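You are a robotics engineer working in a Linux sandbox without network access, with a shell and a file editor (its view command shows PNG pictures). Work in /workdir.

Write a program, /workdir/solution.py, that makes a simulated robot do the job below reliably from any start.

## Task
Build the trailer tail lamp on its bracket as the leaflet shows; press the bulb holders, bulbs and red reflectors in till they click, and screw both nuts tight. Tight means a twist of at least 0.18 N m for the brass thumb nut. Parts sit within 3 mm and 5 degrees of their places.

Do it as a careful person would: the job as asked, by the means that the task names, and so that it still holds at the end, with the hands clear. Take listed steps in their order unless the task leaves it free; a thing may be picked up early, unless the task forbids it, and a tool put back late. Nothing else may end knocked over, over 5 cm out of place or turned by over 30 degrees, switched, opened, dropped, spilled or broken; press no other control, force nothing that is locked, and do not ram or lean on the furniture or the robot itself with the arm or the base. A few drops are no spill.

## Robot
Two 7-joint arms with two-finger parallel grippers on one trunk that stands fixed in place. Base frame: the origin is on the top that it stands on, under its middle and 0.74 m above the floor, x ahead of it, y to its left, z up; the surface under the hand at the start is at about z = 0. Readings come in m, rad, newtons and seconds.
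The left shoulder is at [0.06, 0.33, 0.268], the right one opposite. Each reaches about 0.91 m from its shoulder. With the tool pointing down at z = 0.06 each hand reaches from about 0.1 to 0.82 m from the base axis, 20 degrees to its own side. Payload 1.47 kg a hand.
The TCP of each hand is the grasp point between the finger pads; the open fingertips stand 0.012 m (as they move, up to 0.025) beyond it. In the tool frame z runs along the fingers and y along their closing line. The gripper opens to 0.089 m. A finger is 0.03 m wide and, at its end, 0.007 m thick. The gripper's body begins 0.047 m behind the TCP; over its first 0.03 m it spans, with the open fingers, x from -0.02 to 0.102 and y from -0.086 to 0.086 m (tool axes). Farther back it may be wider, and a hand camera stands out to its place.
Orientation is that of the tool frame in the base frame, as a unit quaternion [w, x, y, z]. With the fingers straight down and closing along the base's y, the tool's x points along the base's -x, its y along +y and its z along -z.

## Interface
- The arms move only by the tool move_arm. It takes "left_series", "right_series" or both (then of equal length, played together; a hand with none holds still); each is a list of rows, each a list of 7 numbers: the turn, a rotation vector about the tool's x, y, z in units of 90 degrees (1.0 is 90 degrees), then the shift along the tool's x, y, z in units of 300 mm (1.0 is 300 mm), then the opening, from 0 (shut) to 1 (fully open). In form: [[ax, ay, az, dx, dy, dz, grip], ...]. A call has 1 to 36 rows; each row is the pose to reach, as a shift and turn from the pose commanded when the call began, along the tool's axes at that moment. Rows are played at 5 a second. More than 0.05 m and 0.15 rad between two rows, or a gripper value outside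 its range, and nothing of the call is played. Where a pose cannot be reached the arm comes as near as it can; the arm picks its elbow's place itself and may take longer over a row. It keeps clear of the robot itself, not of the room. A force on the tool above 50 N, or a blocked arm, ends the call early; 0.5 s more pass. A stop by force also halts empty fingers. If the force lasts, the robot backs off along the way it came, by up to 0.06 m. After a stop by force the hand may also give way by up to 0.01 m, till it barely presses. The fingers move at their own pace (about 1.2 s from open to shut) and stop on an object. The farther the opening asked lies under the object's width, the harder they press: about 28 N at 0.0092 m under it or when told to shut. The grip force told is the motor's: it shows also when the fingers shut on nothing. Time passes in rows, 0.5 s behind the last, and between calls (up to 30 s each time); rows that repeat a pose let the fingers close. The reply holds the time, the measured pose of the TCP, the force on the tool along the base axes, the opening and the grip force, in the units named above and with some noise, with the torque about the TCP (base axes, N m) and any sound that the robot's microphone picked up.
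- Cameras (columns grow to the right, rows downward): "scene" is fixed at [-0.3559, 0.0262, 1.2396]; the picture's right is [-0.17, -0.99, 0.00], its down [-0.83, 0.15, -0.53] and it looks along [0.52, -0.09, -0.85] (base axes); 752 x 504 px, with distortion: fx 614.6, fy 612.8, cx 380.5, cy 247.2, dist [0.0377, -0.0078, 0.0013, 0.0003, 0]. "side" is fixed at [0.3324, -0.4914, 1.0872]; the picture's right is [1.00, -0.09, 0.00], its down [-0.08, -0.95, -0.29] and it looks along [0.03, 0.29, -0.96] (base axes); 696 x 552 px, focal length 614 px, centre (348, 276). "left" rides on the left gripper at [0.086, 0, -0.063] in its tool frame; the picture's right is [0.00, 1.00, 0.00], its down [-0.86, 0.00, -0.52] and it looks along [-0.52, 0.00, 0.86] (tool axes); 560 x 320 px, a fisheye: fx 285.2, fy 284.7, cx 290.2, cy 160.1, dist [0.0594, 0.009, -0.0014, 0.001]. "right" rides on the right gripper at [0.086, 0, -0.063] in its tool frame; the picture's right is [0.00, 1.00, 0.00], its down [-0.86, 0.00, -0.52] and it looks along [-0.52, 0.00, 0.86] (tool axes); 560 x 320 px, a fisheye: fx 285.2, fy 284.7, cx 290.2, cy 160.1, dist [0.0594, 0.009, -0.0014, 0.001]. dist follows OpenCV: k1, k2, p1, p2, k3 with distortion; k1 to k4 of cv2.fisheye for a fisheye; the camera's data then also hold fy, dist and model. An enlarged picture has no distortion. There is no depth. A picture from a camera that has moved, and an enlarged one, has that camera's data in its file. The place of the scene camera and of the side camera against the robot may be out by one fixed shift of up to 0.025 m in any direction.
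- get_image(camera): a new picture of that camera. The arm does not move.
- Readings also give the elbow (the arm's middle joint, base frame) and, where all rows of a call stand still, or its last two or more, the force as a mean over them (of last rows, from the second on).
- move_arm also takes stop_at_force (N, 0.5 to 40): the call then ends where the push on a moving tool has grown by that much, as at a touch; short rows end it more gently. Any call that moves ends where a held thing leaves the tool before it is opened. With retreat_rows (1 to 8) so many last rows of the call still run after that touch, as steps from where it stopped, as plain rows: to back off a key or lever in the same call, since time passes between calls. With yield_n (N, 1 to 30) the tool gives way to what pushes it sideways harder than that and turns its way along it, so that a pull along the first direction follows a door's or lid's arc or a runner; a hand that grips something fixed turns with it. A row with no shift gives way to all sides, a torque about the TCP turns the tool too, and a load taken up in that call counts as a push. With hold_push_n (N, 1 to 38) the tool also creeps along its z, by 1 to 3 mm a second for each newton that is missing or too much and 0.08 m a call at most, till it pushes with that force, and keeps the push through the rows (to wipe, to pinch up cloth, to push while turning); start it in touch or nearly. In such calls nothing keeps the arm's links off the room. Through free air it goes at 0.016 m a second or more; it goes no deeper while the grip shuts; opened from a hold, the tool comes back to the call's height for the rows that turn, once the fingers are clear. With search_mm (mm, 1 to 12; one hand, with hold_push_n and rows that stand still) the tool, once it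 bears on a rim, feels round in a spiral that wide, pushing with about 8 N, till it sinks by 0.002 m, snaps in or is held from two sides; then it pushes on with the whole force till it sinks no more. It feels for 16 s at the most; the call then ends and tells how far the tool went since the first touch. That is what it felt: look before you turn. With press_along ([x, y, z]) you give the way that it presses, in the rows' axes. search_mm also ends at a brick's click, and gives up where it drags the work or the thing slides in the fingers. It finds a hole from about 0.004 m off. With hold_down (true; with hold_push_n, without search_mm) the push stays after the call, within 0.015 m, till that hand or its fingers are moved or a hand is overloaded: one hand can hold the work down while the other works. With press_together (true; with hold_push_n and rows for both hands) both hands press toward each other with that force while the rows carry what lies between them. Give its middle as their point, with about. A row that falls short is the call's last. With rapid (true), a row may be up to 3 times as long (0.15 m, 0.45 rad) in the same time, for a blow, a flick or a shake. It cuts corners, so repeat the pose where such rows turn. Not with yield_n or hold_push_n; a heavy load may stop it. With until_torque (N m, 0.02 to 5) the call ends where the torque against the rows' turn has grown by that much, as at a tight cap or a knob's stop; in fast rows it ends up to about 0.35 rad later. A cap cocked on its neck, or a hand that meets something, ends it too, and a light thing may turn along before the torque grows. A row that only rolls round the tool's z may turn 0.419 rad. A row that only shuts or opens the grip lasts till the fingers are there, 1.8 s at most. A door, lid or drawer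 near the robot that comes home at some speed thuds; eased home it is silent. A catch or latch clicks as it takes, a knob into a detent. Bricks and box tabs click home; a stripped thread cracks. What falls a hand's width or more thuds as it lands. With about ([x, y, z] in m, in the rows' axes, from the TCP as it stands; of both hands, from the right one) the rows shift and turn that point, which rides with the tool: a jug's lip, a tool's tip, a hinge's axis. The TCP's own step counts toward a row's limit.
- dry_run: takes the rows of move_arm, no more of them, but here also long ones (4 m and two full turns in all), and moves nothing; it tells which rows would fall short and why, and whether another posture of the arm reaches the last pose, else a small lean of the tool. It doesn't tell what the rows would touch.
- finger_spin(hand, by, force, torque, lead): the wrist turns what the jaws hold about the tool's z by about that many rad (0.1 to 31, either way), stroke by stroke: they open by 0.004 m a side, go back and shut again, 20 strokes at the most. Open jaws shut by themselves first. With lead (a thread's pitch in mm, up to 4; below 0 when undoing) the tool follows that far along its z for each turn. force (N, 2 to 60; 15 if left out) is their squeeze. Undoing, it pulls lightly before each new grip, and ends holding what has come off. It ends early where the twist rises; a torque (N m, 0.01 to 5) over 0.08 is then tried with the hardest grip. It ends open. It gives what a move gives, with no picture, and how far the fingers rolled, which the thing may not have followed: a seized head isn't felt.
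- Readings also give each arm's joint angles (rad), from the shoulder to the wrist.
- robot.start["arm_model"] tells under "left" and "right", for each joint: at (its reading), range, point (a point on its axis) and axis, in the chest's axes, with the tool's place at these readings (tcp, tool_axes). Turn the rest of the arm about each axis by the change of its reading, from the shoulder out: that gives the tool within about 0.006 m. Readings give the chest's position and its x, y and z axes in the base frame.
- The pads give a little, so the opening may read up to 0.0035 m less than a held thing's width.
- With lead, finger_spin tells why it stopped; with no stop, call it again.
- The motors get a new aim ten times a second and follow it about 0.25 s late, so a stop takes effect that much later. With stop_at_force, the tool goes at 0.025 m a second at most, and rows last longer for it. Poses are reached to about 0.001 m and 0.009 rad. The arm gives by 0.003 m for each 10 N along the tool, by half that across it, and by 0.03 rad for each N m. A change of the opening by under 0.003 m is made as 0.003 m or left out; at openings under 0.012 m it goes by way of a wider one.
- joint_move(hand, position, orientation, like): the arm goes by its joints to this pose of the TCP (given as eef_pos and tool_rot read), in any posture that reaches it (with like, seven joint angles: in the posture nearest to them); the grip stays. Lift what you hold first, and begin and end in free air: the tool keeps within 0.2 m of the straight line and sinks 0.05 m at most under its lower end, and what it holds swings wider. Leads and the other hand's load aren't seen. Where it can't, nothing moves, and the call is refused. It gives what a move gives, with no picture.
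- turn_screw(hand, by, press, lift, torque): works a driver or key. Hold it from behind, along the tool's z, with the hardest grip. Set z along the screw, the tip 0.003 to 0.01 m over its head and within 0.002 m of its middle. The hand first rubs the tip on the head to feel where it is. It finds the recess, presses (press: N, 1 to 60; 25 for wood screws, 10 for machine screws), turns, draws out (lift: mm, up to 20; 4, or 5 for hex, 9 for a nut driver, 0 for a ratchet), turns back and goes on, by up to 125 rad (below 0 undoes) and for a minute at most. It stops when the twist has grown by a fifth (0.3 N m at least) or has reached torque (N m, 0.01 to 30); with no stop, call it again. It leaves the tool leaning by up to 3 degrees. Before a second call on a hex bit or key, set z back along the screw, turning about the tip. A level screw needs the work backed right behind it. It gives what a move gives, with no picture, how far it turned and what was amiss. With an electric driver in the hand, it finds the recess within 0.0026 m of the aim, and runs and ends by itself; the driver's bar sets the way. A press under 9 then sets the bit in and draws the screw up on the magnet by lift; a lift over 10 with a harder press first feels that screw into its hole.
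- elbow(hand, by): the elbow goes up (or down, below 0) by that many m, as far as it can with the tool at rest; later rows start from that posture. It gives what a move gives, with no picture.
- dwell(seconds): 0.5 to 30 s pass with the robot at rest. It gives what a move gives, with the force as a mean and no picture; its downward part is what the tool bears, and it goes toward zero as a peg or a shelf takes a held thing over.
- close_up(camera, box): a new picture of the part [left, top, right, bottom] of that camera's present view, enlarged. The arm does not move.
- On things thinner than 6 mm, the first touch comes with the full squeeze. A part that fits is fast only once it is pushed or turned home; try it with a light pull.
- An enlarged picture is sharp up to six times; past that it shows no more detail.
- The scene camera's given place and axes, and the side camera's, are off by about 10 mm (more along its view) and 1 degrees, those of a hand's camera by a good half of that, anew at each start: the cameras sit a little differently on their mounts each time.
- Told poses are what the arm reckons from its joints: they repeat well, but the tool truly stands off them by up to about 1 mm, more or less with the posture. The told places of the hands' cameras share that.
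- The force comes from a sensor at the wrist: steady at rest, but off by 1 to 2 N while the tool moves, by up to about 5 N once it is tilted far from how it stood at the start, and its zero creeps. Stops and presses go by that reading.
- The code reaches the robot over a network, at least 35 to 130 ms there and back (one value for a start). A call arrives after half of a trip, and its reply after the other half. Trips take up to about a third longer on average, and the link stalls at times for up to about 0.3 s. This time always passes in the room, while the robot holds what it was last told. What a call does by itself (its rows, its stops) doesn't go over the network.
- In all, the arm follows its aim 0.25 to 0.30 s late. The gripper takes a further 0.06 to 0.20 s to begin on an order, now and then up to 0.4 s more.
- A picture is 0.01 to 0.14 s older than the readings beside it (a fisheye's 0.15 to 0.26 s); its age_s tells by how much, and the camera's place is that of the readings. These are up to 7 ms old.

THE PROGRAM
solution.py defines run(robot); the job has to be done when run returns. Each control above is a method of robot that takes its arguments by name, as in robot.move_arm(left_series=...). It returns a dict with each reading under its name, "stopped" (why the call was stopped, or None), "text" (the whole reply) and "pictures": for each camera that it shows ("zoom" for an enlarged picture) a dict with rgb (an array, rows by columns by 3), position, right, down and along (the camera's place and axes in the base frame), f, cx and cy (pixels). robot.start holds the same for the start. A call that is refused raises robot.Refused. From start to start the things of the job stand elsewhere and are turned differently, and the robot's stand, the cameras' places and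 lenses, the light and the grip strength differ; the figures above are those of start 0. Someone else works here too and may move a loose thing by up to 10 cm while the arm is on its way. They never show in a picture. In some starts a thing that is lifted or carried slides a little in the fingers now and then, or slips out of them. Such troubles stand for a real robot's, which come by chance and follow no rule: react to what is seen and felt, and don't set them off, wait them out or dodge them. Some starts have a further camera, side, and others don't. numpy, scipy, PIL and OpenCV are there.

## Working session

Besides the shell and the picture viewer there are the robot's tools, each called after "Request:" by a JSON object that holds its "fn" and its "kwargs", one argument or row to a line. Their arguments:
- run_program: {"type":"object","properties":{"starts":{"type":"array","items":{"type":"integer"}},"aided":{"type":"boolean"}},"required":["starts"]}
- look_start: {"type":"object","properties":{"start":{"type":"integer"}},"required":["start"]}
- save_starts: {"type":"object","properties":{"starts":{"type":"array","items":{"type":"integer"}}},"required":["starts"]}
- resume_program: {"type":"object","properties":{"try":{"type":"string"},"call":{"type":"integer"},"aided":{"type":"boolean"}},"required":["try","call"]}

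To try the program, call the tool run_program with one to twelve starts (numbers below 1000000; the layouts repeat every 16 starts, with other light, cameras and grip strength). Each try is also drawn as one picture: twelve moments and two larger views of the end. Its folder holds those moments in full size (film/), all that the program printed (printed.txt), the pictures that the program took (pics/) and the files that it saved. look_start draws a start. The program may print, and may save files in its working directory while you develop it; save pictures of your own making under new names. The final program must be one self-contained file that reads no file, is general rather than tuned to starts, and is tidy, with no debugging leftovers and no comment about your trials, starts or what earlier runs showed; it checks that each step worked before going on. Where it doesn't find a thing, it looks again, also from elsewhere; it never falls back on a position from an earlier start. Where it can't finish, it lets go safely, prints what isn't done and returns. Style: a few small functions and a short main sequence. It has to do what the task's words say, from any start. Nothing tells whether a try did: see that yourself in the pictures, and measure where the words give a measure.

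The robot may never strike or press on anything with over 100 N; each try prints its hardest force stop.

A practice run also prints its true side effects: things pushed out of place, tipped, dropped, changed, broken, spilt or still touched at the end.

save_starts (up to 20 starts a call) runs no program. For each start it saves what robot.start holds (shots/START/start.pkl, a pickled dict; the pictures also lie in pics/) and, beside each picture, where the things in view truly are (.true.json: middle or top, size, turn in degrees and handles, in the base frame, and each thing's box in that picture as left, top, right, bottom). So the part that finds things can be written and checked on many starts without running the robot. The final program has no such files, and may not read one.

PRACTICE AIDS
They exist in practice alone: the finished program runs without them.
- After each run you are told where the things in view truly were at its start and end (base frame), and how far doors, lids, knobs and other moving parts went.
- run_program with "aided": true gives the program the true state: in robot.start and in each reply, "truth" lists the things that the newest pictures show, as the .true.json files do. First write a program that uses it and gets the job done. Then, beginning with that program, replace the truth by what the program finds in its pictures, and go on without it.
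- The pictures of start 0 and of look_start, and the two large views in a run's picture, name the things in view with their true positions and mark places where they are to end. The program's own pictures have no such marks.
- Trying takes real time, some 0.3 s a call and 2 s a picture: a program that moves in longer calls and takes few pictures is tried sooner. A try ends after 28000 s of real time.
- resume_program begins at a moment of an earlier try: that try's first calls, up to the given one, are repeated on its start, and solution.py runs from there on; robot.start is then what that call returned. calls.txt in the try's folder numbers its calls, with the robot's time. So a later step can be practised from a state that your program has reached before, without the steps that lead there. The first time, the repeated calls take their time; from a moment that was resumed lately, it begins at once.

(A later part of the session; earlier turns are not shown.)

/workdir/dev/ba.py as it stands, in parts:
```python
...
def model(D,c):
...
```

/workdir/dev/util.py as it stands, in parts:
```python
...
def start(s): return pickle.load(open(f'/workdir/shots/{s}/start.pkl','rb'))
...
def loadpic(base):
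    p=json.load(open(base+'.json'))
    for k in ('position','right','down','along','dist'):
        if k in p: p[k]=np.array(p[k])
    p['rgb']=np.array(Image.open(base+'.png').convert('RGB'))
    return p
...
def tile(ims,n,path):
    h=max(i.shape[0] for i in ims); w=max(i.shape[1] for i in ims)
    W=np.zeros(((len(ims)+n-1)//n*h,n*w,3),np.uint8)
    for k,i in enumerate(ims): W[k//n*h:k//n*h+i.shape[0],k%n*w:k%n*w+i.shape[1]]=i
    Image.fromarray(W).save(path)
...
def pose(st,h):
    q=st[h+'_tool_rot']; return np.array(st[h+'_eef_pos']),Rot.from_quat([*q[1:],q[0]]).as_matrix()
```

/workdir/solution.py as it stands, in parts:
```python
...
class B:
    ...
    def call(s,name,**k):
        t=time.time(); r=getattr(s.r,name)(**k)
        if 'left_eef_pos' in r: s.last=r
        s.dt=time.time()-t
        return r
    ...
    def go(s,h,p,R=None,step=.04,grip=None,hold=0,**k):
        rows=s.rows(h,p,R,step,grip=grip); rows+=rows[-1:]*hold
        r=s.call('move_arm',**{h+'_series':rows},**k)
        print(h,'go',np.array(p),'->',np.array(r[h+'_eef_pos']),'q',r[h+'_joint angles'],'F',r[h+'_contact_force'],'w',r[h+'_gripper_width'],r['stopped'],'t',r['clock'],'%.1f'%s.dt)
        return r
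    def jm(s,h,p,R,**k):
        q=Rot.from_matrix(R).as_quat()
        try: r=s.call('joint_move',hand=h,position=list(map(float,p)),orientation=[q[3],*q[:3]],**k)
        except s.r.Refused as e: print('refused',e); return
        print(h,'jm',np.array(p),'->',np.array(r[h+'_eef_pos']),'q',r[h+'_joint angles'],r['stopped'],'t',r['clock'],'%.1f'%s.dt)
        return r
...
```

View /tmp/a.png

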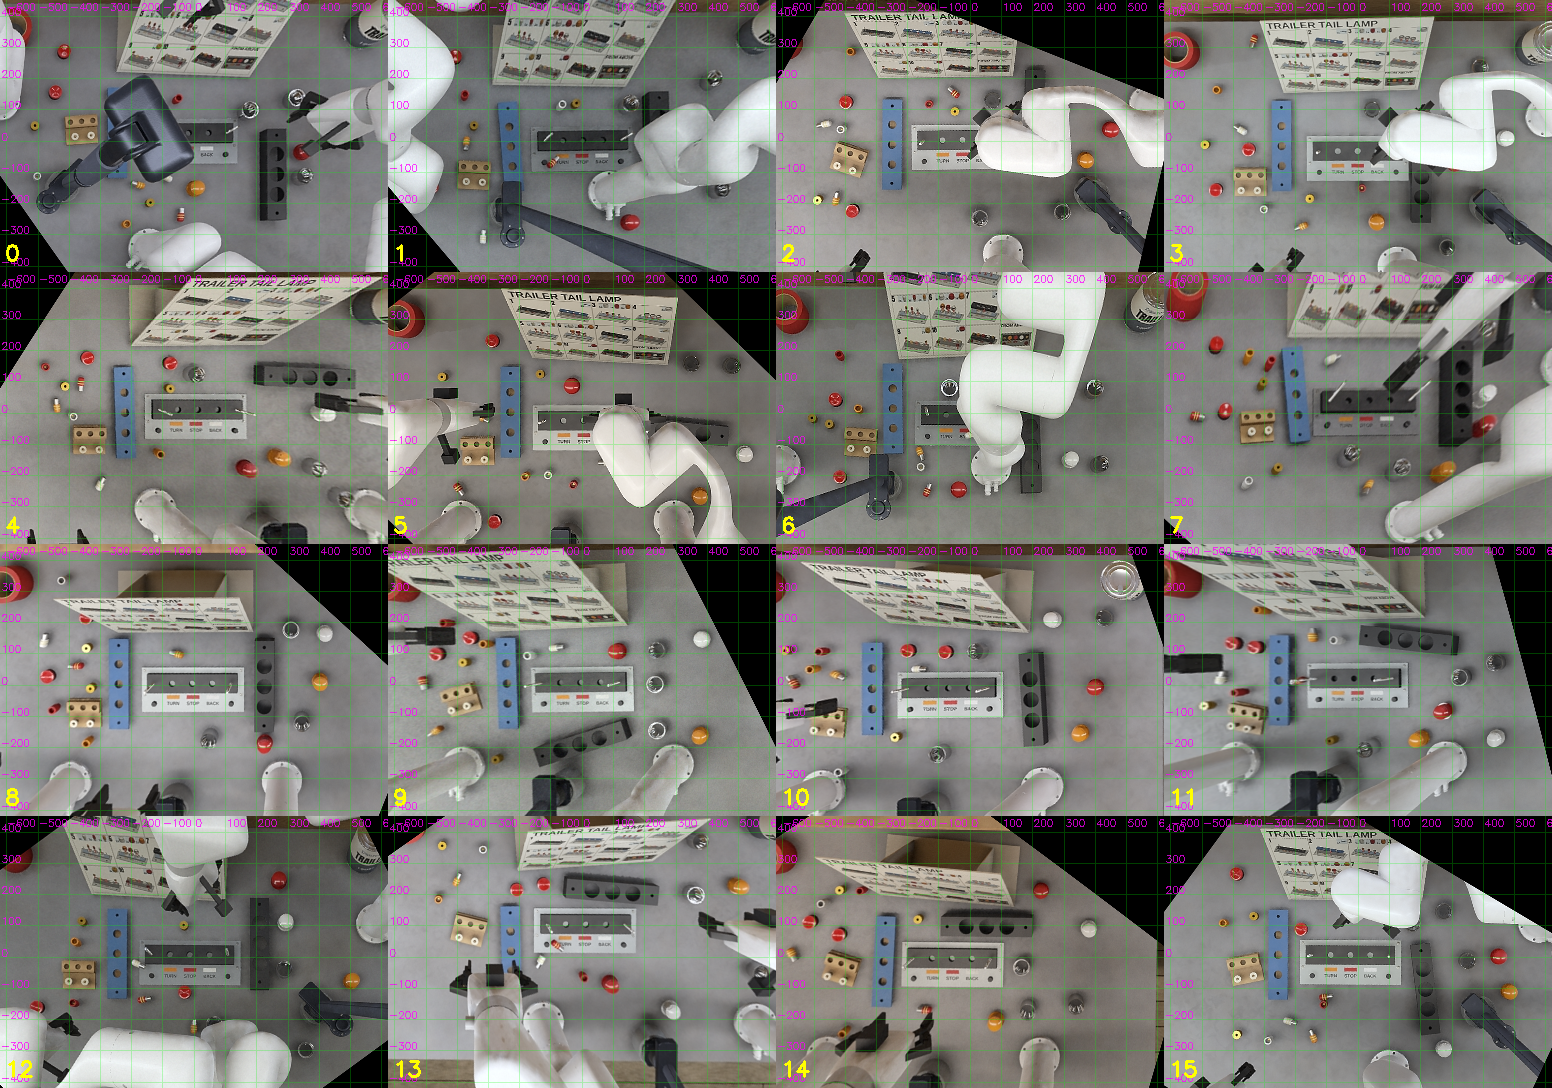

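```bash
mkdir -p /workdir/src; cd /workdir/src; cat > 10_geometry.py <<'EOF'
import itertools
from dataclasses import dataclass, field

import cv2
import numpy as np
from scipy.optimize import least_squares
from scipy.sparse.csgraph import dijkstra
from scipy.spatial.transform import Rotation

UP = np.array([0.0, 0.0, 1.0])
FULL_OPEN = 0.089


class Trouble(Exception):
    """A step did not work out."""


# ---------------------------------------------------------------- geometry

def unit(v):
    return v / (np.linalg.norm(v, axis=-1, keepdims=True) + 1e-12)


def turn(vector):
    return Rotation.from_rotvec(vector).as_matrix()


def turn_vector(matrix):
    return Rotation.from_matrix(matrix).as_rotvec()


def heading(v):
    return np.arctan2(v[1], v[0])


def level(yaw):
    return np.array([np.cos(yaw), np.sin(yaw), 0.0])


@dataclass
class Pose:
    """A frame: its origin p and its axes as the columns of R."""
    p: np.ndarray
    R: np.ndarray = field(default_factory=lambda: np.eye(3))

    def __matmul__(self, other):
        if isinstance(other, Pose):
            return Pose(self @ other.p, self.R @ other.R)
        return np.asarray(other) @ self.R.T + self.p

    def inverse(self):
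        return Pose(-self.p @ self.R, self.R.T)

    def shifted(self, by):
        return Pose(self.p + by, self.R)

    def nudged(self, change):
        """Shifted by change[:3] and turned about its origin by change[3:], both in the parent's axes."""
        return Pose(self.p + change[:3], turn(change[3:]) @ self.R)

    @property
    def yaw(self):
        return heading(self.R[:, 0])


def upright(p, yaw=0.0):
    return Pose(np.array(p, float), turn(UP * yaw))


def downward(p, yaw, lean=0.0):
    """Tool pose with its camera toward yaw; a lean above 0 points the fingers that way too."""
    return Pose(np.array(p, float), turn(UP * yaw) @ np.diag([1.0, -1.0, -1.0]) @ turn([0.0, lean, 0.0]))


@dataclass
class Block:
    """An obstacle: a box of given half sizes, grown sideways by a radius."""
    pose: Pose
    half: tuple
    radius: float = 0.0

    def distance(self, points):
        d = np.abs((points - self.pose.p) @ self.pose.R) - self.half
        flat = np.maximum(d[..., :2], 0.0)
        side = np.hypot(flat[..., 0], flat[..., 1]) + np.minimum(d[..., :2].max(-1), 0.0) - self.radius
        return np.hypot(np.maximum(side, 0.0), np.maximum(d[..., 2], 0.0)) + np.minimum(np.maximum(side, d[..., 2]), 0.0)


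def block(frame, xs, ys, zs, radius=0.0):
    span = np.array([xs, ys, zs], float)
    return Block(frame @ Pose(span.mean(1)), np.ptp(span, axis=1) / 2, radius)


def post(p, radius, height):
    return block(upright(p), (0, 0), (0, 0), (0, height), radius)


def gap(balls, blocks):
    """Least distance from each set of balls (..., n, [x y z r]) to the blocks, 0.1 m at most."""
    least = np.full(balls.shape[:-2], 0.1)
    for b in blocks:
        near = np.abs(balls[..., :3] - b.pose.p).max(-1) - balls[..., 3] < np.linalg.norm(b.half) + b.radius + 0.1
        if near.any():
            d = np.full(near.shape, 0.1)
            d[near] = b.distance(balls[near][:, :3]) - balls[near][:, 3]
            least = np.minimum(least, d.min(-1))
    return least


def ball_gap(balls, others):
    """Least distance from each set of balls to another set (one for all, or one each)."""
    d = np.linalg.norm(balls[..., :, None, :3] - others[..., None, :, :3], axis=-1)
    return (d - balls[..., :, None, 3] - others[..., None, :, 3]).min((-1, -2))


def ball_row(a, b, radius, count):
    return [[*p, radius] for p in np.linspace(a, b, count)]


EOF
cat > 20_robot.py <<'EOF'
# ---------------------------------------------------------------- the robot's shape and kinematics

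def tip_reach(opening):
    """How far the fingertips stand beyond the TCP."""
    return np.sqrt(0.055 ** 2 - (0.0355 - (FULL_OPEN - opening) / 2) ** 2) - 0.030


def hand_balls(opening):
    """The gripper, its camera and the wrist as balls in the tool frame."""
    tip, half, k = tip_reach(opening), opening / 2, opening / FULL_OPEN
    balls = [[0.088, 0, -0.075, 0.022], [0.055, 0, -0.11, 0.014], [-0.04, 0, -0.1, 0.024]]
    balls += ball_row([0, -0.028, -0.07], [0, 0.028, -0.07], 0.026, 3)
    balls += ball_row([0, -0.02, -0.11], [0, 0.02, -0.11], 0.034, 2)
    balls += ball_row([0, 0, -0.15], [0, 0, -0.255], 0.046, 4)
    for s in (-1, 1):
        balls += ball_row([-0.0115, s * (half + 0.0035), tip - 0.0035], [0.0115, s * (half + 0.0035), tip - 0.0035], 0.0038, 5)
        for back in (0.016, 0.028, 0.04):
            balls += ball_row([-0.009, s * (half + 0.0065), tip - back], [0.009, s * (half + 0.0065), tip - back], 0.0072, 3)
        balls += ball_row([0, s * (half + 0.011), tip - 0.046], [0, s * (0.048 + 0.03 * k), -0.036 - 0.031 * k], 0.011, 3)
    return np.array(balls)


def robot_blocks():
    """The parts of the robot that stand still: the mast and the feet of the arms."""
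    origin = upright([0, 0, 0])
    blocks = [post([0, 0, 0], 0.05, 0.085), block(origin, (-0.115, 0.075), (-0.035, 0.035), (0.085, 0.11)),
              block(Pose(np.array([0, 0, 0.11]), turn([0, -0.272, 0])), (0, 0), (0, 0), (0, 0.65), 0.02),
              block(origin, (-0.2, -0.06), (-0.09, 0.09), (0.74, 0.92))]
    for y in (-0.33, 0.33):
        blocks += [post([0.06, y, 0], 0.064, 0.012), post([0.06, y, 0], 0.047, 0.2),
                   block(upright([0.06, y, 0]), (-0.085, 0), (-0.025, 0.025), (0.015, 0.055))]
    return blocks


class Chain:
    """Kinematics of one arm, for many postures at once."""

    def __init__(self, model, chest):
        self.at, (self.low, self.high) = np.array(model["at"]), np.array(model["range"]).T
        self.points, self.axes = np.array(model["point"]) + chest, unit(np.array(model["axis"]))
        self.tool = Pose(np.array(model["tcp"]) + chest, Rotation.from_matrix(np.array(model["tool_axes"]).T).as_matrix())
        self.shoulder, self.sense = self.points[0], np.sign(self.axes[0, 2])
        shoulder, _, upper, elbow, wrist = self.points[:5]
        fore = wrist + self.axes[4] * ((elbow - wrist) @ self.axes[4])
        self.links = [(0, ball_row(shoulder - 0.03 * self.axes[1], shoulder + 0.03 * self.axes[1], 0.062, 2)),
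                      (1, ball_row(shoulder * 0.7 + upper * 0.3, upper * 0.8 + shoulder * 0.2, 0.062, 3)),
                      (2, [[*elbow, 0.08]]),
                      (3, ball_row(fore * 0.8 + wrist * 0.2, fore * 0.2 + wrist * 0.8, 0.056, 4)),
                      (4, [[*wrist, 0.058]])]

    def motions(self, q):
        """How each link has moved from the model's posture: turns (n, 7, 3, 3) and shifts (n, 7, 3)."""
        R, t, turns, shifts = np.eye(3), np.zeros(3), [], []
        for point, axis, angle in zip(self.points, self.axes, (q - self.at).T):
            step = turn(angle[:, None] * axis)
            t = t + (R @ (point - step @ point)[..., None])[..., 0]
            R = R @ step
            turns.append(R)
            shifts.append(t)
        return np.stack(turns, 1), np.stack(shifts, 1)

    def balls(self, q, carried):
        """The arm's balls, followed by those given in the tool frame, for each posture."""
        R, t = self.motions(q)
        groups = self.links + [(6, np.c_[self.tool @ carried[:, :3], carried[:, 3]])]
        link = np.concatenate([[k] * len(b) for k, b in groups])
        rest = np.concatenate([b for _, b in groups])
        centres = np.einsum("nkij,kj->nki", R[:, link], rest[:, :3]) + t[:, link]
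        return np.concatenate([centres, np.broadcast_to(rest[:, 3:], centres.shape[:2] + (1,))], -1)

    def solve(self, poses, q):
        """Postures for the tool poses, from the guesses q and with their third joint kept; and which are true."""
        p, R, q = np.array([a.p for a in poses]), np.array([a.R for a in poses]), np.array(q, float)
        for _ in range(30):
            turns, shifts = self.motions(q)
            tcp = turns[:, 6] @ self.tool.p + shifts[:, 6]
            miss = np.c_[p - tcp, 0.3 * turn_vector(R @ (turns[:, 6] @ self.tool.R).transpose(0, 2, 1))]
            axes = np.einsum("nkij,kj->nki", turns, self.axes)
            points = np.einsum("nkij,kj->nki", turns, self.points) + shifts
            J = np.concatenate([np.cross(axes, tcp[:, None] - points), 0.3 * axes], -1)
            J[:, 2] = 0.0
            step = (J @ np.linalg.solve(J.transpose(0, 2, 1) @ J + 1e-4 * np.eye(6), miss[..., None]))[..., 0]
            q += step / np.maximum(1.0, np.abs(step).max(1, keepdims=True) / 0.5)
            q[:, 6] = (q[:, 6] + np.pi) % (2 * np.pi) - np.pi
            q[:, :6] = np.clip(q[:, :6], self.low[:6] + 0.06, self.high[:6] - 0.06)
        return q, (np.linalg.norm(miss, axis=1) < 5e-4) & (np.abs(q[:, 6]) < self.high[6] - 0.15)

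    def guess(self, pose, swivel):
        """A rough elbow-up posture for a tool pose."""
        bearing = heading(pose.p - 0.2 * pose.R[:, 2] - self.shoulder)
        roll = (bearing - pose.yaw + np.pi) % (2 * np.pi) - np.pi
        return [self.sense * bearing - 0.7 * swivel, -0.1, swivel, 2.0, 0.0, 1.1, self.sense * roll]


EOF
cd /workdir/dev; cat > lib.py <<'EOF'
import glob
exec(''.join(open(f).read() for f in sorted(glob.glob('/workdir/src/[0-8]*.py'))))
EOF
python3 - <<'EOF'
from util import *
from lib import *
import time
d=start(8)
for h in ('left','right'):
    c=Chain(d['arm_model'][h],np.array(d['chest position']))
    for q,p in ([([0.347,-0.553,0.058,2.34,0.031,1.354,0.389],[.35,.2,.3]),([0.693,-0.716,-0.969,3.007,-1.574,0.414,1.145],[0.3823,0.3086,0.1109])] if h=='left' else [([-0.66,-0.792,0.529,2.813,-2.316,-0.637,2.391],[0.3285,-0.2747,0.1683])]):
        R,t=c.motions(np.array([q])); print(R[0,6]@c.tool.p+t[0,6],p)
print(np.linalg.norm(np.diff(c.points,axis=0),axis=1))
for z in (.03,.13):
  for sw in (0,.6,1.2):
    rs=np.arange(.1,.8,.02); P=[downward([.06+r,-.33,z],0) for r in rs]
    t=time.time(); q,ok=c.solve(P,[c.guess(p,sw) for p in P]); print(z,sw,rs[ok].min(),rs[ok].max(),q[ok][0],time.time()-t)
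EOF
```

```text
[0.3504 0.2    0.3001] [0.35, 0.2, 0.3]
[0.3824 0.309  0.111 ] [0.3823, 0.3086, 0.1109]
[ 0.3289 -0.2741  0.1686] [0.3285, -0.2747, 0.1683]
[0.     0.293  0.0525 0.3512 0.     0.1232]
0.03 0 0.24000000000000002 0.7200000000000001 [-0.     -0.3102  0.      3.0564  0.0001  0.3953 -0.0001] 0.009871244430541992
0.03 0.6 0.24000000000000002 0.7200000000000001 [-0.4454 -0.347   0.6     3.0389  0.4727  0.4353 -0.3079] 0.009521484375
0.03 1.2 0.22000000000000003 0.7200000000000001 [-0.8428 -0.7106  1.2     3.0385  1.0953  0.7529 -0.7022] 0.009790658950805664
0.13 0 0.2 0.7000000000000001 [-0.0001 -0.9741  0.      3.0538  0.0001  1.0618 -0.0001] 0.009176015853881836
0.13 0.6 0.18000000000000002 0.7000000000000001 [-0.5281 -1.2637  0.6     3.0682  0.5884  1.3244 -0.4854] 0.009126901626586914
0.13 1.2 0.32000000000000006 0.7000000000000001 [-1.2921 -1.0553  1.2     2.6187  1.0013  1.2976 -0.7876] 0.00945138931274414
```

```bash
cd /workdir/src; cat > 30_motion.py <<'EOF'
# ---------------------------------------------------------------- moving the arms

SWIVELS = (0.0, 0.6, -0.6, 1.2, -1.2)
JOINT_WEIGHTS = np.array([1.0, 1.0, 1.0, 1.0, 0.7, 0.7, 0.35])


class Cell:
    """The robot, its newest readings and what stands around it."""

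    def __init__(self, robot):
        self.robot, self.reading = robot, robot.start
        self.own, self.fixed, self.parts = robot_blocks(), {}, []
        self.arms = [Arm(self, "left"), Arm(self, "right")]

    def call(self, control, **arguments):
        reply = getattr(self.robot, control)(**arguments)
        if "left_eef_pos" in reply:
            self.reading = reply
        return reply

    def obstacles(self, but=()):
        return list(self.fixed.values()) + [part.block() for part in self.parts if part not in but]


class Arm:
    def __init__(self, cell, name):
        self.cell, self.name, start = cell, name, cell.robot.start
        self.chain = Chain(start["arm_model"][name], np.array(start["chest position"]))
        self.camera_error = Pose(np.zeros(3))
        self.asked, self.load = FULL_OPEN, None

    def read(self, what):
        return np.array(self.cell.reading[f"{self.name}_{what}"])

    @property
    def other(self):
        return self.cell.arms[self.name == "left"]

    @property
    def pose(self):
        return Pose(self.read("eef_pos"), Rotation.from_quat(np.roll(self.read("tool_rot"), -1)).as_matrix())

    @property
    def opening(self):
        return float(np.clip(self.read("gripper_width"), 0.0, FULL_OPEN))

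    @property
    def joints(self):
        return self.read("joint angles")

    def carried(self, opening=None):
        """The balls of the hand and of what it holds."""
        hand = hand_balls(self.opening if opening is None else opening)
        return hand if self.load is None else np.r_[hand, self.load.balls(self.load.in_hand)]

    def clearance(self, q, carried, but=()):
        """For each posture, how far the arm stays from the things around and from the robot itself."""
        balls = self.chain.balls(q, carried)
        other = self.other.chain.balls(self.other.joints[None], self.other.carried())[0]
        big = balls[0, :, 3] > 0.01
        things = gap(balls, self.cell.obstacles(but + (self.load, self.other.load)))
        robot = np.minimum.reduce([gap(balls[:, 2:], self.cell.own), ball_gap(balls[:, big], other[other[:, 3] > 0.01]),
                                   ball_gap(balls[:, 10:][:, big[10:]], balls[:, :4]) + 0.01])
        return np.minimum(things, (balls[:, big, 2] - balls[:, big, 3]).min(1)), robot

    def postures(self, poses, swivels=SWIVELS):
        """The postures that reach the poses, and the number of the pose that each belongs to."""
        pairs = list(itertools.product(range(len(poses)), swivels))
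        q, true = self.chain.solve([poses[k] for k, _ in pairs], [self.chain.guess(poses[k], s) for k, s in pairs])
        return q[true], np.array([k for k, _ in pairs], int)[true]

    def route(self, goal):
        """Postures that lead to the goal with nothing in between, or None."""
        carried, random = self.carried(), np.random.default_rng(0)
        nodes = np.array([self.joints, goal])
        ends = np.minimum(*self.clearance(nodes, carried))

        def free(a, b):
            steps = np.linspace(nodes[a], nodes[b], 3 + int(np.abs(nodes[a] - nodes[b]) @ JOINT_WEIGHTS / 0.07))
            need = min([0.015] + [0.7 * ends[k] - 0.002 for k in (a, b) if k < 2])
            return np.minimum(*self.clearance(steps, carried)).min() > need

        if free(0, 1):
            return [goal]
        spots = [downward(self.chain.shoulder * [1, 1, 0] + level(a) * r + UP * z, a + roll)
                 for a, r, z, roll in random.uniform([-2.6, 0.22, 0.14, -2.6], [2.6, 0.6, 0.5, 2.6], (120, 4))]
        q, _ = self.postures(spots, (0.0,))
        q = np.r_[q, np.repeat(nodes, 40, 0) + random.normal(0, 0.2, (80, 7)) + [0, -0.15, 0, 0, 0, 0.15, 0]]
        q = q[((q > self.chain.low + 0.05) & (q < self.chain.high - 0.05)).all(1)]
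        nodes = np.r_[nodes, q[np.minimum(*self.clearance(q, carried)) > 0.025]]
        cost, checked = np.linalg.norm((nodes[:, None] - nodes) * JOINT_WEIGHTS, axis=2) + 0.2, {}
        cost[0, 1] = 0.0
        for _ in range(300):
            before, way = dijkstra(cost, indices=0, return_predecessors=True)[1], [1]
            while way[0] > 0:
                way.insert(0, before[way[0]])
            if way[0] < 0:
                break
            for a, b in zip(way, way[1:]):
                if not checked.setdefault((a, b), (a, b) in checked or free(a, b)):
                    cost[a, b] = cost[b, a] = 0.0
                    break
            else:
                return list(nodes[way[1:]])
        return None

    def travel(self, goal):
        """Go by the joints to a posture; False where there is no way."""
        way = self.route(goal)
        for node in way or []:
            legs = 1 + int(np.abs(node - self.joints)[:6].max() / 1.0)
            for q in np.linspace(self.joints, node, legs + 1)[1:]:
                turns, shifts = self.chain.motions(q[None])
                pose = Pose(shifts[0, 6], turns[0, 6]) @ self.chain.tool
                try:
                    reply = self.cell.call("joint_move", hand=self.name, position=pose.p.tolist(), like=q.tolist(),
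                                           orientation=np.roll(Rotation.from_matrix(pose.R).as_quat(), 1).tolist())
                except self.cell.robot.Refused:
                    return False
                if reply["stopped"]:
                    raise Trouble(f"the {self.name} arm was stopped on its way: {reply['stopped']}")
        return way is not None

    def rows(self, goal, step=0.04):
        here = self.pose
        shift, spin = (goal.p - here.p) @ here.R, turn_vector(here.R.T @ goal.R)
        count = int(min(34, max(np.linalg.norm(shift) / step, np.linalg.norm(spin) / 0.12))) + 1
        return [[*(spin * k / (np.pi / 2)), *(shift * k / 0.3), self.asked / FULL_OPEN] for k in np.arange(1, count + 1) / count]

    def play(self, rows, **options):
        return self.cell.call("move_arm", **{self.name + "_series": np.array(rows).tolist()}, **options)

    def move(self, goal, step=0.04, **options):
        """Go straight to a pose."""
        return self.play(self.rows(goal, step), **options)

    def can_move(self, goal):
        return "short" not in self.cell.call("dry_run", **{self.name + "_series": np.array(self.rows(goal)).tolist()})["text"]

    def stay(self, rows=1, **options):
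        return self.play([[0, 0, 0, 0, 0, 0, self.asked / FULL_OPEN]] * rows, **options)

    def set_fingers(self, opening):
        self.asked = float(np.clip(opening, 0.0, FULL_OPEN))
        return self.stay(2)


EOF
cat > ../dev/devtools.py <<'EOF'
# ---- dev tools
import json, time
from PIL import Image
np.set_printoptions(precision=4,suppress=True,linewidth=170)
_call=Cell.call
def _logged(self,control,**a):
    t=time.time()
    self.n=getattr(self,'n',0)+1
    try: r=_call(self,control,**a)
    except Exception as e:
        print(f'  [{self.n}] {control} REFUSED {e}'); raise
    h=a.get('hand') or ('left' if 'left_series' in a else 'right')
    std=('clock','left_eef','left_tool','left_contact','left_wrist','left_gripper','left_joint','left_elbow','right_eef','right_tool','right_contact','right_wrist','right_gripper','right_joint','right_elbow','chest','left joints','right joints','truth')
    extra=' | '.join(l for l in r['text'].split('\n') if not l.startswith(std))
    if 'left_eef_pos' in r:
        o={k:v for k,v in a.items() if not k.endswith('series') and k not in('hand','position','orientation','like')}
        print(f"  [{self.n}] {r['clock']:.0f}s {control[:5]} {h[0]} {o or ''} p{r[h+'_eef_pos']} F{r[h+'_contact_force']} w{r[h+'_gripper_width']} g{r[h+'_gripper_force']} {extra}")
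    elif control=='dry_run' and 'short' in r['text']: print(f'  [{self.n}] dry',r['text'])
    return r
Cell.call=_logged
def snap(cell,cam,name,box=None):
    r=cell.call('close_up',camera=cam,box=box) if box else cell.call('get_image',camera=cam)
    p=r['pictures']['zoom' if box else cam]
    Image.fromarray(p['rgb']).save(name+'.png')
    d={k:(v.tolist() if hasattr(v,'tolist') else v) for k,v in p.items() if k!='rgb'}
    d['state']={k:v for k,v in cell.reading.items() if k not in('pictures','text','arm_model','truth')}
    json.dump(d,open(name+'.json','w'))
    return p
EOF
cat > ../dev/mk.sh <<'EOF'
#!/bin/bash
# mk.sh exp.py : library + dev tools + experiment -> solution.py
cd /workdir; cat src/[0-8]*.py dev/devtools.py "$@" > solution.py; python3 -m py_compile solution.py
EOF
chmod +x ../dev/mk.sh
cd ../dev; python3 - <<'EOF'
from util import *
# rough positions of nuts and reflectors in layout 8 from the left camera, corrected with known parts
p=loadpic('/workdir/runs/004_start24/a1')
R=np.array([p['right'],p['down'],p['along']]).T
def at(u,v,z):
    d=R@[(u-p['cx'])/p['f'],(v-p['cy'])/p['f'],1]; return p['position']+d*(z-p['position'][2])/d[2]
print('red holder',at(404.5,21,.028),'true .294 .372'); print('white holder',at(338,422,.028),'true .691 .34'); print('bulb',at(313,187,.009),'.424 .309')
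for n,u,v,z in [('nut',251.5,110,.014),('nut',271.5,251.5,.014),('refl',421,149,.014),('refl',279,329,.014)]: print(n,at(u,v,z))
EOF
```

```text
red holder [0.2953 0.3705 0.028 ] true .294 .372
white holder [0.6776 0.3379 0.028 ] true .691 .34
bulb [0.4218 0.3095 0.009 ] .424 .309
nut [0.3575 0.2617 0.014 ]
nut [0.4802 0.2731 0.014 ]
refl [0.3881 0.3953 0.014 ]
refl [0.5655 0.2776 0.014 ]
```

```bash
cd /workdir/dev; cat > exp_common.py <<'EOF'
MOUNT=Pose(np.array([.086,0,-.063]),Rotation.from_matrix(np.array([[0,1,0],[-.8563,0,-.5165],[-.5165,0,.8563]]).T).as_matrix())
def zoom(arm,name,P,size):
    d=(arm.pose@MOUNT).inverse()@np.array(P,float)
    r=np.hypot(d[0],d[1])+1e-9; t=np.arctan2(r,d[2]); t*=1+.0594*t*t+.009*t**4
    c=np.array([290.2,160.1])+285*d[:2]/r*t; r=285*np.arctan(size/2/np.linalg.norm(d))
    box=[max(0,c[0]-r),max(0,c[1]-r),min(560,c[0]+r),min(320,c[1]+r)]
    return snap(arm.cell,arm.name,name,[int(round(v)) for v in box])
def goto(arm,pose):
    q,_=arm.postures([pose]); q=q[np.argsort(abs(q[:,2]))]
    for k in q[:3]:
        if arm.travel(k): return
    raise Trouble('no way %s'%pose.p)
def settle(arm,pose,n=3,tol=.00025):
    for i in range(n):
        e=pose.p-arm.pose.p; w=turn_vector(pose.R@arm.pose.R.T); print('    err',e*1000,w*1000)
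        if np.linalg.norm(e)<tol and np.linalg.norm(w)<.004: break
        arm.move(pose)
BR=upright([.370,-.0495,0],-np.pi/2)
def setup(robot):
    c=Cell(robot); c.fixed['lamp']=block(BR,(-.14,.14),(-.03,.03),(0,.07)); c.fixed['leaf']=block(BR,(-.25,.22),(.2,.4),(0,.32))
    for a in c.arms: a.asked=min(FULL_OPEN,a.opening+.0002) if a.read('gripper_force')<5 else 0
    return c,*c.arms
def pick(arm,xy,yaw,ztip,w,opening):
    z=ztip+tip_reach(w); goto(arm,downward([*xy,.13],yaw)); arm.asked=opening
    g=downward([*xy,z],yaw); arm.move(g.shifted(UP*.02)); arm.move(g,.01); settle(arm,g); arm.set_fingers(0); return g
EOF
cat > e1.py <<'EOF'
def run(robot):
    c,L,R=setup(robot)
    goto(R,downward([.1,-.65,.3],-1.5))
    # camera calibration pictures, left
    for i,yaw in enumerate((0,-1.57,-2.8)):
        goto(L,downward(BR.p+UP*.17+level(yaw)*.05,yaw)); zoom(L,f'lb{i}',BR.p,.33)
    for n,P in (('nut',[.3575,.2617,.007]),('refl',[.388,.395,.007]),('washer',[.25,.26,.02])):
        goto(L,downward(np.array(P)+UP*.09+level(0)*.03,0)); zoom(L,n,P,.07)
    L.asked=0.0
    for P in ([.28,.13],[.29,-.05],[.37,.04]):
        goto(L,downward([*P,.12],0)); L.set_fingers(0)
        L.move(downward([*P,.045],0)); L.move(downward([*P,.015],0),.002,stop_at_force=3); L.stay(3)
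        L.move(downward([*P,.12],0))
    g=pick(L,[.37,.175],0,.009,.06,.08)
    zoom(L,'gasket_held',g@[0.02,0,.02],.2)
    L.move(g.shifted(UP*.1)); zoom(L,'gasket_rest',[.37,.175,0],.3)
    top=downward(BR.p+UP*(.069+.004+.018),-np.pi/2)
    goto(L,top.shifted(UP*.04)); L.move(top,.01); settle(L,top)
    snap(c,'left','gasket_hover',[0,0,560,320])
    L.move(top.shifted(-UP*.065),.004,stop_at_force=5); L.stay(3)
    L.set_fingers(.075); L.move(L.pose.shifted(UP*.1)); zoom(L,'gasket_done',BR.p,.3)
    for k,xy in enumerate(([.192,.269],[.294,.372])):
        g=pick(L,xy,-.7,.017,.024,.04); zoom(L,f'holder_held{k}',g@[0,0,.025],.06)
        L.move(g.shifted(UP*.09))
        top=downward(BR@[(k-1)*.062,0,.042+.016],0)
        goto(L,top.shifted(UP*.07)); zoom(L,f'holder_air{k}',L.pose@[0,0,.025],.06); L.move(top,.02); settle(L,top)
        for i in range(4):
            L.move(L.pose.shifted(-UP*.02),.002,stop_at_force=[4,8,10,12][i]); L.stay(3)
        zoom(L,f'holder_in{k}',L.pose@[0,0,.025],.06)
        L.set_fingers(.04); L.move(L.pose.shifted(UP*.08)); zoom(L,f'holder_done{k}',BR@[(k-1)*.062,0,.02],.08)
EOF
./mk.sh dev/exp_common.py dev/e1.py
```

```text
(no output)
```

Request:
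{"fn": "run_program", "kwargs": {
  "starts": [24]
}}

```text
start 24: the program crashed; ended at 83 s after 55 calls; force stops 0; side effects: none; picture: runs/006_start24/film.png
truly, at the start (base frame, m): blue lamp gasket middle [0.37, 0.175, 0.014], turned 0.0 degrees; black lamp cover middle [0.37, -0.275, 0.017], turned 0.0 degrees; chrome reflector cup middle [0.198, -0.104, 0.013], turned -145.0 degrees; orange lamp lens middle [0.375, -0.447, 0.019], turned 80.0 degrees; chrome reflector cup middle [0.541, -0.356, 0.013], turned -111.0 degrees; red lamp lens middle [0.182, -0.276, 0.019], turned 78.0 degrees; chrome reflector cup middle [0.251, -0.391, 0.013], turned 126.0 degrees; white lamp lens middle [0.527, -0.462, 0.019], turned -157.0 degrees; nylon washer middle [0.25, 0.31, 0.02], turned -90.0 degrees; nylon washer middle [0.25, 0.26, 0.02], turned -90.0 degrees; orange bulb holder middle [0.192, 0.269, 0.014], turned -166.0 degrees; orange lamp bulb middle [0.461, -0.002, 0.009], turned -107.0 degrees; red bulb holder middle [0.294, 0.372, 0.014], turned -73.0 degrees; red lamp bulb middle [0.424, 0.309, 0.009], turned -88.0 degrees; white bulb holder middle [0.691, 0.34, 0.014], turned -53.0 degrees; white lamp bulb middle [0.504, 0.405, 0.009], turned 167.0 degrees
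truly, at the end (base frame, m): blue lamp gasket middle [0.369, 0.191, 0.014], turned 2.0 degrees; black lamp cover middle [0.37, -0.275, 0.017], turned 0.0 degrees; chrome reflector cup middle [0.198, -0.104, 0.013], turned -145.0 degrees; orange lamp lens middle [0.375, -0.447, 0.019], turned 80.0 degrees; chrome reflector cup middle [0.541, -0.356, 0.013], turned -111.0 degrees; red lamp lens middle [0.182, -0.276, 0.019], turned 78.0 degrees; chrome reflector cup middle [0.251, -0.391, 0.013], turned 126.0 degrees; white lamp lens middle [0.527, -0.462, 0.019], turned -157.0 degrees; nylon washer middle [0.25, 0.31, 0.02], turned -90.0 degrees; nylon washer middle [0.25, 0.26, 0.02], turned -90.0 degrees; orange bulb holder middle [0.192, 0.269, 0.014], turned -166.0 degrees; orange lamp bulb middle [0.461, -0.002, 0.009], turned -107.0 degrees; red bulb holder middle [0.294, 0.372, 0.014], turned -73.0 degrees; red lamp bulb middle [0.424, 0.309, 0.009], turned -88.0 degrees; white bulb holder middle [0.691, 0.34, 0.014], turned -53.0 degrees; white lamp bulb middle [0.504, 0.405, 0.009], turned 167.0 degrees
 2. -6.]
  [38] 62s move_ l  p[0.3698, 0.1749, 0.0298] F[-0.1, 0.1, -0.1] w0.0804 g0.0 
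    err [0.2    0.1    0.0331] [2. 2. 4.]
  [39] 63s move_ l  p[0.3698, 0.1749, 0.0297] F[0.1, 0.1, -0.1] w0.0804 g0.0 
    err [0.2    0.1    0.1331] [-6. -6.  2.]
  [40] 64s move_ l  p[0.3707, 0.1757, 0.0299] F[0.1, 0.1, 0.0] w0.0804 g0.1 
  [41] 65s move_ l  p[0.3706, 0.1756, 0.03] F[-0.4, 0.5, 2.1] w0.06 g27.0 left_mean force: [-0.13, 0.11, 0.37] | right_mean force: [-0.04, 0.12, 0.02]
  [43] 67s move_ l  p[0.369, 0.1749, 0.1301] F[0.0, -0.1, 0.0] w0.0413 g1.0 stopped in row 3 (left hand): the held thing left the tool; the commanded pose is now the measured one
  [45] 70s joint l  p[0.3701, -0.0501, 0.1312] F[-0.1, 0.1, -0.3] w0.0 g21.4 
  [46] 71s move_ l  p[0.37, -0.0489, 0.0908] F[0.0, 0.3, -0.3] w0.0 g21.8 
    err [ 0.  -0.6  0.2] [ 2.8288 -5.6577  2.8288]
  [47] 72s move_ l  p[0.3698, -0.0495, 0.0907] F[0.2, 0.2, -0.3] w0.0 g21.6 
    err [0.2 0.  0.3] [1.4144 7.0721 5.6577]
  [48] 73s move_ l  p[0.37, -0.0497, 0.0908] F[0.0, 0.3, -0.3] w0.0 g21.3 
    err [0.  0.2 0.2] [-2.8288 -0.     -5.6577]
  [49] 74s move_ l  p[0.3696, -0.0498, 0.0917] F[0.1, 0.2, -0.3] w0.0 g21.2 
  [51] 78s move_ l {'stop_at_force': 5} p[0.3703, -0.049, 0.0388] F[-0.3, 0.4, 0.6] w0.0 g21.2 stopped in row 16 (left hand): the force on the tool changed by as much as was asked; the commanded pose now lies on the row's line, as far along as the tool got
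  [52] 79s move_ l  p[0.3703, -0.0491, 0.0388] F[-0.2, 0.2, 0.4] w0.0 g21.0 left_mean force: [-0.16, 0.34, 0.36] | right_mean force: [-0.03, 0.09, 0.01]
  [53] 81s move_ l  p[0.3712, -0.0495, 0.0391] F[0.0, 0.2, 0.0] w0.0748 g0.1 left_mean force: [0.09, 0.23, 0.19] | right_mean force: [-0.04, 0.11, 0.01]
  [54] 82s move_ l  p[0.3704, -0.0486, 0.1395] F[-0.3, 0.2, 0.1] w0.0748 g0.0 
Traceback (most recent call last):
  File "solution.py", line 436, in run
    g=pick(L,xy,-.7,.017,.024,.04); zoom(L,f'holder_held{k}',g@[0,0,.025],.06)
  File "solution.py", line 412, in pick
    z=ztip+tip_reach(w); goto(arm,downward([*xy,.13],yaw)); arm.asked=opening
                         ~~~~^^^^^^^^^^^^^^^^^^^^^^^^^^^^^
  File "solution.py", line 400, in goto
    raise Trouble('no way %s'%pose.p)
<run_path>.Trouble: no way [0.192 0.269 0.13 ]
```

```bash
cd /workdir; d=$(ls -d runs/* | tail -1); echo $d; cut -c1-230 $d/printed.txt | grep -v joint | sed 's/, /,/g'
```

```text
runs/006_start24
  [18] 30s move_ l  p[0.2807,0.1294,0.1201] F[0.0,0.2,-0.2] w0.0 g22.8 left_mean force: [-0.08,0.24,-0.17] | right_mean force: [-0.26,0.01,-0.18]
  [19] 31s move_ l  p[0.2795,0.1308,0.045] F[-0.4,0.2,-0.1] w0.0 g23.2 
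  [20] 34s move_ l {'stop_at_force': 3} p[0.2802,0.1301,0.0245] F[-0.3,0.2,0.4] w0.0 g22.6 stopped in row 13 (left hand): the force on the tool changed by as much as was asked; the commanded pose now lies on the row's line,as
  [21] 35s move_ l  p[0.2803,0.1301,0.0245] F[-0.4,0.0,0.2] w0.0 g22.3 left_mean force: [-0.41,0.12,0.25] | right_mean force: [-0.27,0.02,-0.19]
  [22] 36s move_ l  p[0.2795,0.1302,0.12] F[-0.1,-0.2,-0.1] w0.0 g22.8 
  [24] 40s move_ l  p[0.2898,-0.0497,0.1203] F[0.0,0.5,-0.2] w0.0 g23.2 left_mean force: [-0.08,0.28,-0.12] | right_mean force: [-0.13,0.1,0.11]
  [25] 42s move_ l  p[0.29,-0.0501,0.0441] F[0.0,0.5,0.1] w0.0 g22.9 
  [26] 44s move_ l {'stop_at_force': 3} p[0.2899,-0.0503,0.0288] F[0.0,0.3,0.9] w0.0 g23.2 stopped in row 10 (left hand): the force on the tool changed by as much as was asked; the commanded pose now lies on the row's line,as
  [27] 46s move_ l  p[0.2899,-0.0503,0.0288] F[0.0,0.1,0.4] w0.0 g23.1 left_mean force: [-0.03,0.16,0.52] | right_mean force: [-0.14,0.09,0.09]
  [28] 47s move_ l  p[0.2898,-0.05,0.1203] F[-0.1,0.2,-0.4] w0.0 g22.4 
  [30] 51s move_ l  p[0.37,0.0406,0.1198] F[-0.2,0.2,-0.3] w0.0 g22.6 left_mean force: [-0.09,0.1,-0.43] | right_mean force: [-0.13,0.12,0.06]
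  [31] 52s move_ l  p[0.3701,0.0388,0.0452] F[-0.1,0.3,0.0] w0.0 g22.9 
  [32] 53s move_ l {'stop_at_force': 3} p[0.3701,0.0392,0.0396] F[-0.1,0.0,-0.3] w0.0 g22.9 stopped in row 6 (left hand): the force on the tool changed by as much as was asked; the commanded pose now lies on the row's line,as
  [33] 55s move_ l  p[0.3701,0.0392,0.0397] F[0.0,-0.1,-0.3] w0.0 g23.0 left_mean force: [-0.05,-0.09,-0.18] | right_mean force: [-0.12,0.13,0.07]
  [34] 56s move_ l  p[0.3698,0.04,0.1195] F[0.0,0.0,0.0] w0.0 g22.9 
  [36] 59s move_ l  p[0.3698,0.1743,0.05] F[-0.2,-0.1,-0.3] w0.0636 g0.1 
  [37] 60s move_ l  p[0.3708,0.1758,0.0299] F[0.0,0.0,0.1] w0.0804 g0.1 
    err [-0.8    -0.8    -0.0669] [ 2.  2. -6.]
  [38] 62s move_ l  p[0.3698,0.1749,0.0298] F[-0.1,0.1,-0.1] w0.0804 g0.0 
    err [0.2    0.1    0.0331] [2. 2. 4.]
  [39] 63s move_ l  p[0.3698,0.1749,0.0297] F[0.1,0.1,-0.1] w0.0804 g0.0 
    err [0.2    0.1    0.1331] [-6. -6.  2.]
  [40] 64s move_ l  p[0.3707,0.1757,0.0299] F[0.1,0.1,0.0] w0.0804 g0.1 
  [41] 65s move_ l  p[0.3706,0.1756,0.03] F[-0.4,0.5,2.1] w0.06 g27.0 left_mean force: [-0.13,0.11,0.37] | right_mean force: [-0.04,0.12,0.02]
  [43] 67s move_ l  p[0.369,0.1749,0.1301] F[0.0,-0.1,0.0] w0.0413 g1.0 stopped in row 3 (left hand): the held thing left the tool; the commanded pose is now the measured one
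  [46] 71s move_ l  p[0.37,-0.0489,0.0908] F[0.0,0.3,-0.3] w0.0 g21.8 
    err [ 0.  -0.6  0.2] [ 2.8288 -5.6577  2.8288]
  [47] 72s move_ l  p[0.3698,-0.0495,0.0907] F[0.2,0.2,-0.3] w0.0 g21.6 
    err [0.2 0.  0.3] [1.4144 7.0721 5.6577]
  [48] 73s move_ l  p[0.37,-0.0497,0.0908] F[0.0,0.3,-0.3] w0.0 g21.3 
    err [0.  0.2 0.2] [-2.8288 -0.     -5.6577]
  [49] 74s move_ l  p[0.3696,-0.0498,0.0917] F[0.1,0.2,-0.3] w0.0 g21.2 
  [51] 78s move_ l {'stop_at_force': 5} p[0.3703,-0.049,0.0388] F[-0.3,0.4,0.6] w0.0 g21.2 stopped in row 16 (left hand): the force on the tool changed by as much as was asked; the commanded pose now lies on the row's line,as
  [52] 79s move_ l  p[0.3703,-0.0491,0.0388] F[-0.2,0.2,0.4] w0.0 g21.0 left_mean force: [-0.16,0.34,0.36] | right_mean force: [-0.03,0.09,0.01]
  [53] 81s move_ l  p[0.3712,-0.0495,0.0391] F[0.0,0.2,0.0] w0.0748 g0.1 left_mean force: [0.09,0.23,0.19] | right_mean force: [-0.04,0.11,0.01]
  [54] 82s move_ l  p[0.3704,-0.0486,0.1395] F[-0.3,0.2,0.1] w0.0748 g0.0 
Traceback (most recent call last):
  File "solution.py",line 436,in run
    g=pick(L,xy,-.7,.017,.024,.04); zoom(L,f'holder_held{k}',g@[0,0,.025],.06)
  File "solution.py",line 412,in pick
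    z=ztip+tip_reach(w); goto(arm,downward([*xy,.13],yaw)); arm.asked=opening
                         ~~~~^^^^^^^^^^^^^^^^^^^^^^^^^^^^^
  File "solution.py",line 400,in goto
    raise Trouble('no way %s'%pose.p)
<run_path>.Trouble: no way [0.192 0.269 0.13 ]
```

```bash
cd /workdir/dev; python3 - <<EOF
from util import *
d='/workdir/runs/006_start24/'
tile([loadpic(d+n)['rgb'] for n in ['gasket_held','gasket_rest','lb1','nut','refl','washer']],3,'/tmp/a.png')
EOF
```

```text
(no output)
```

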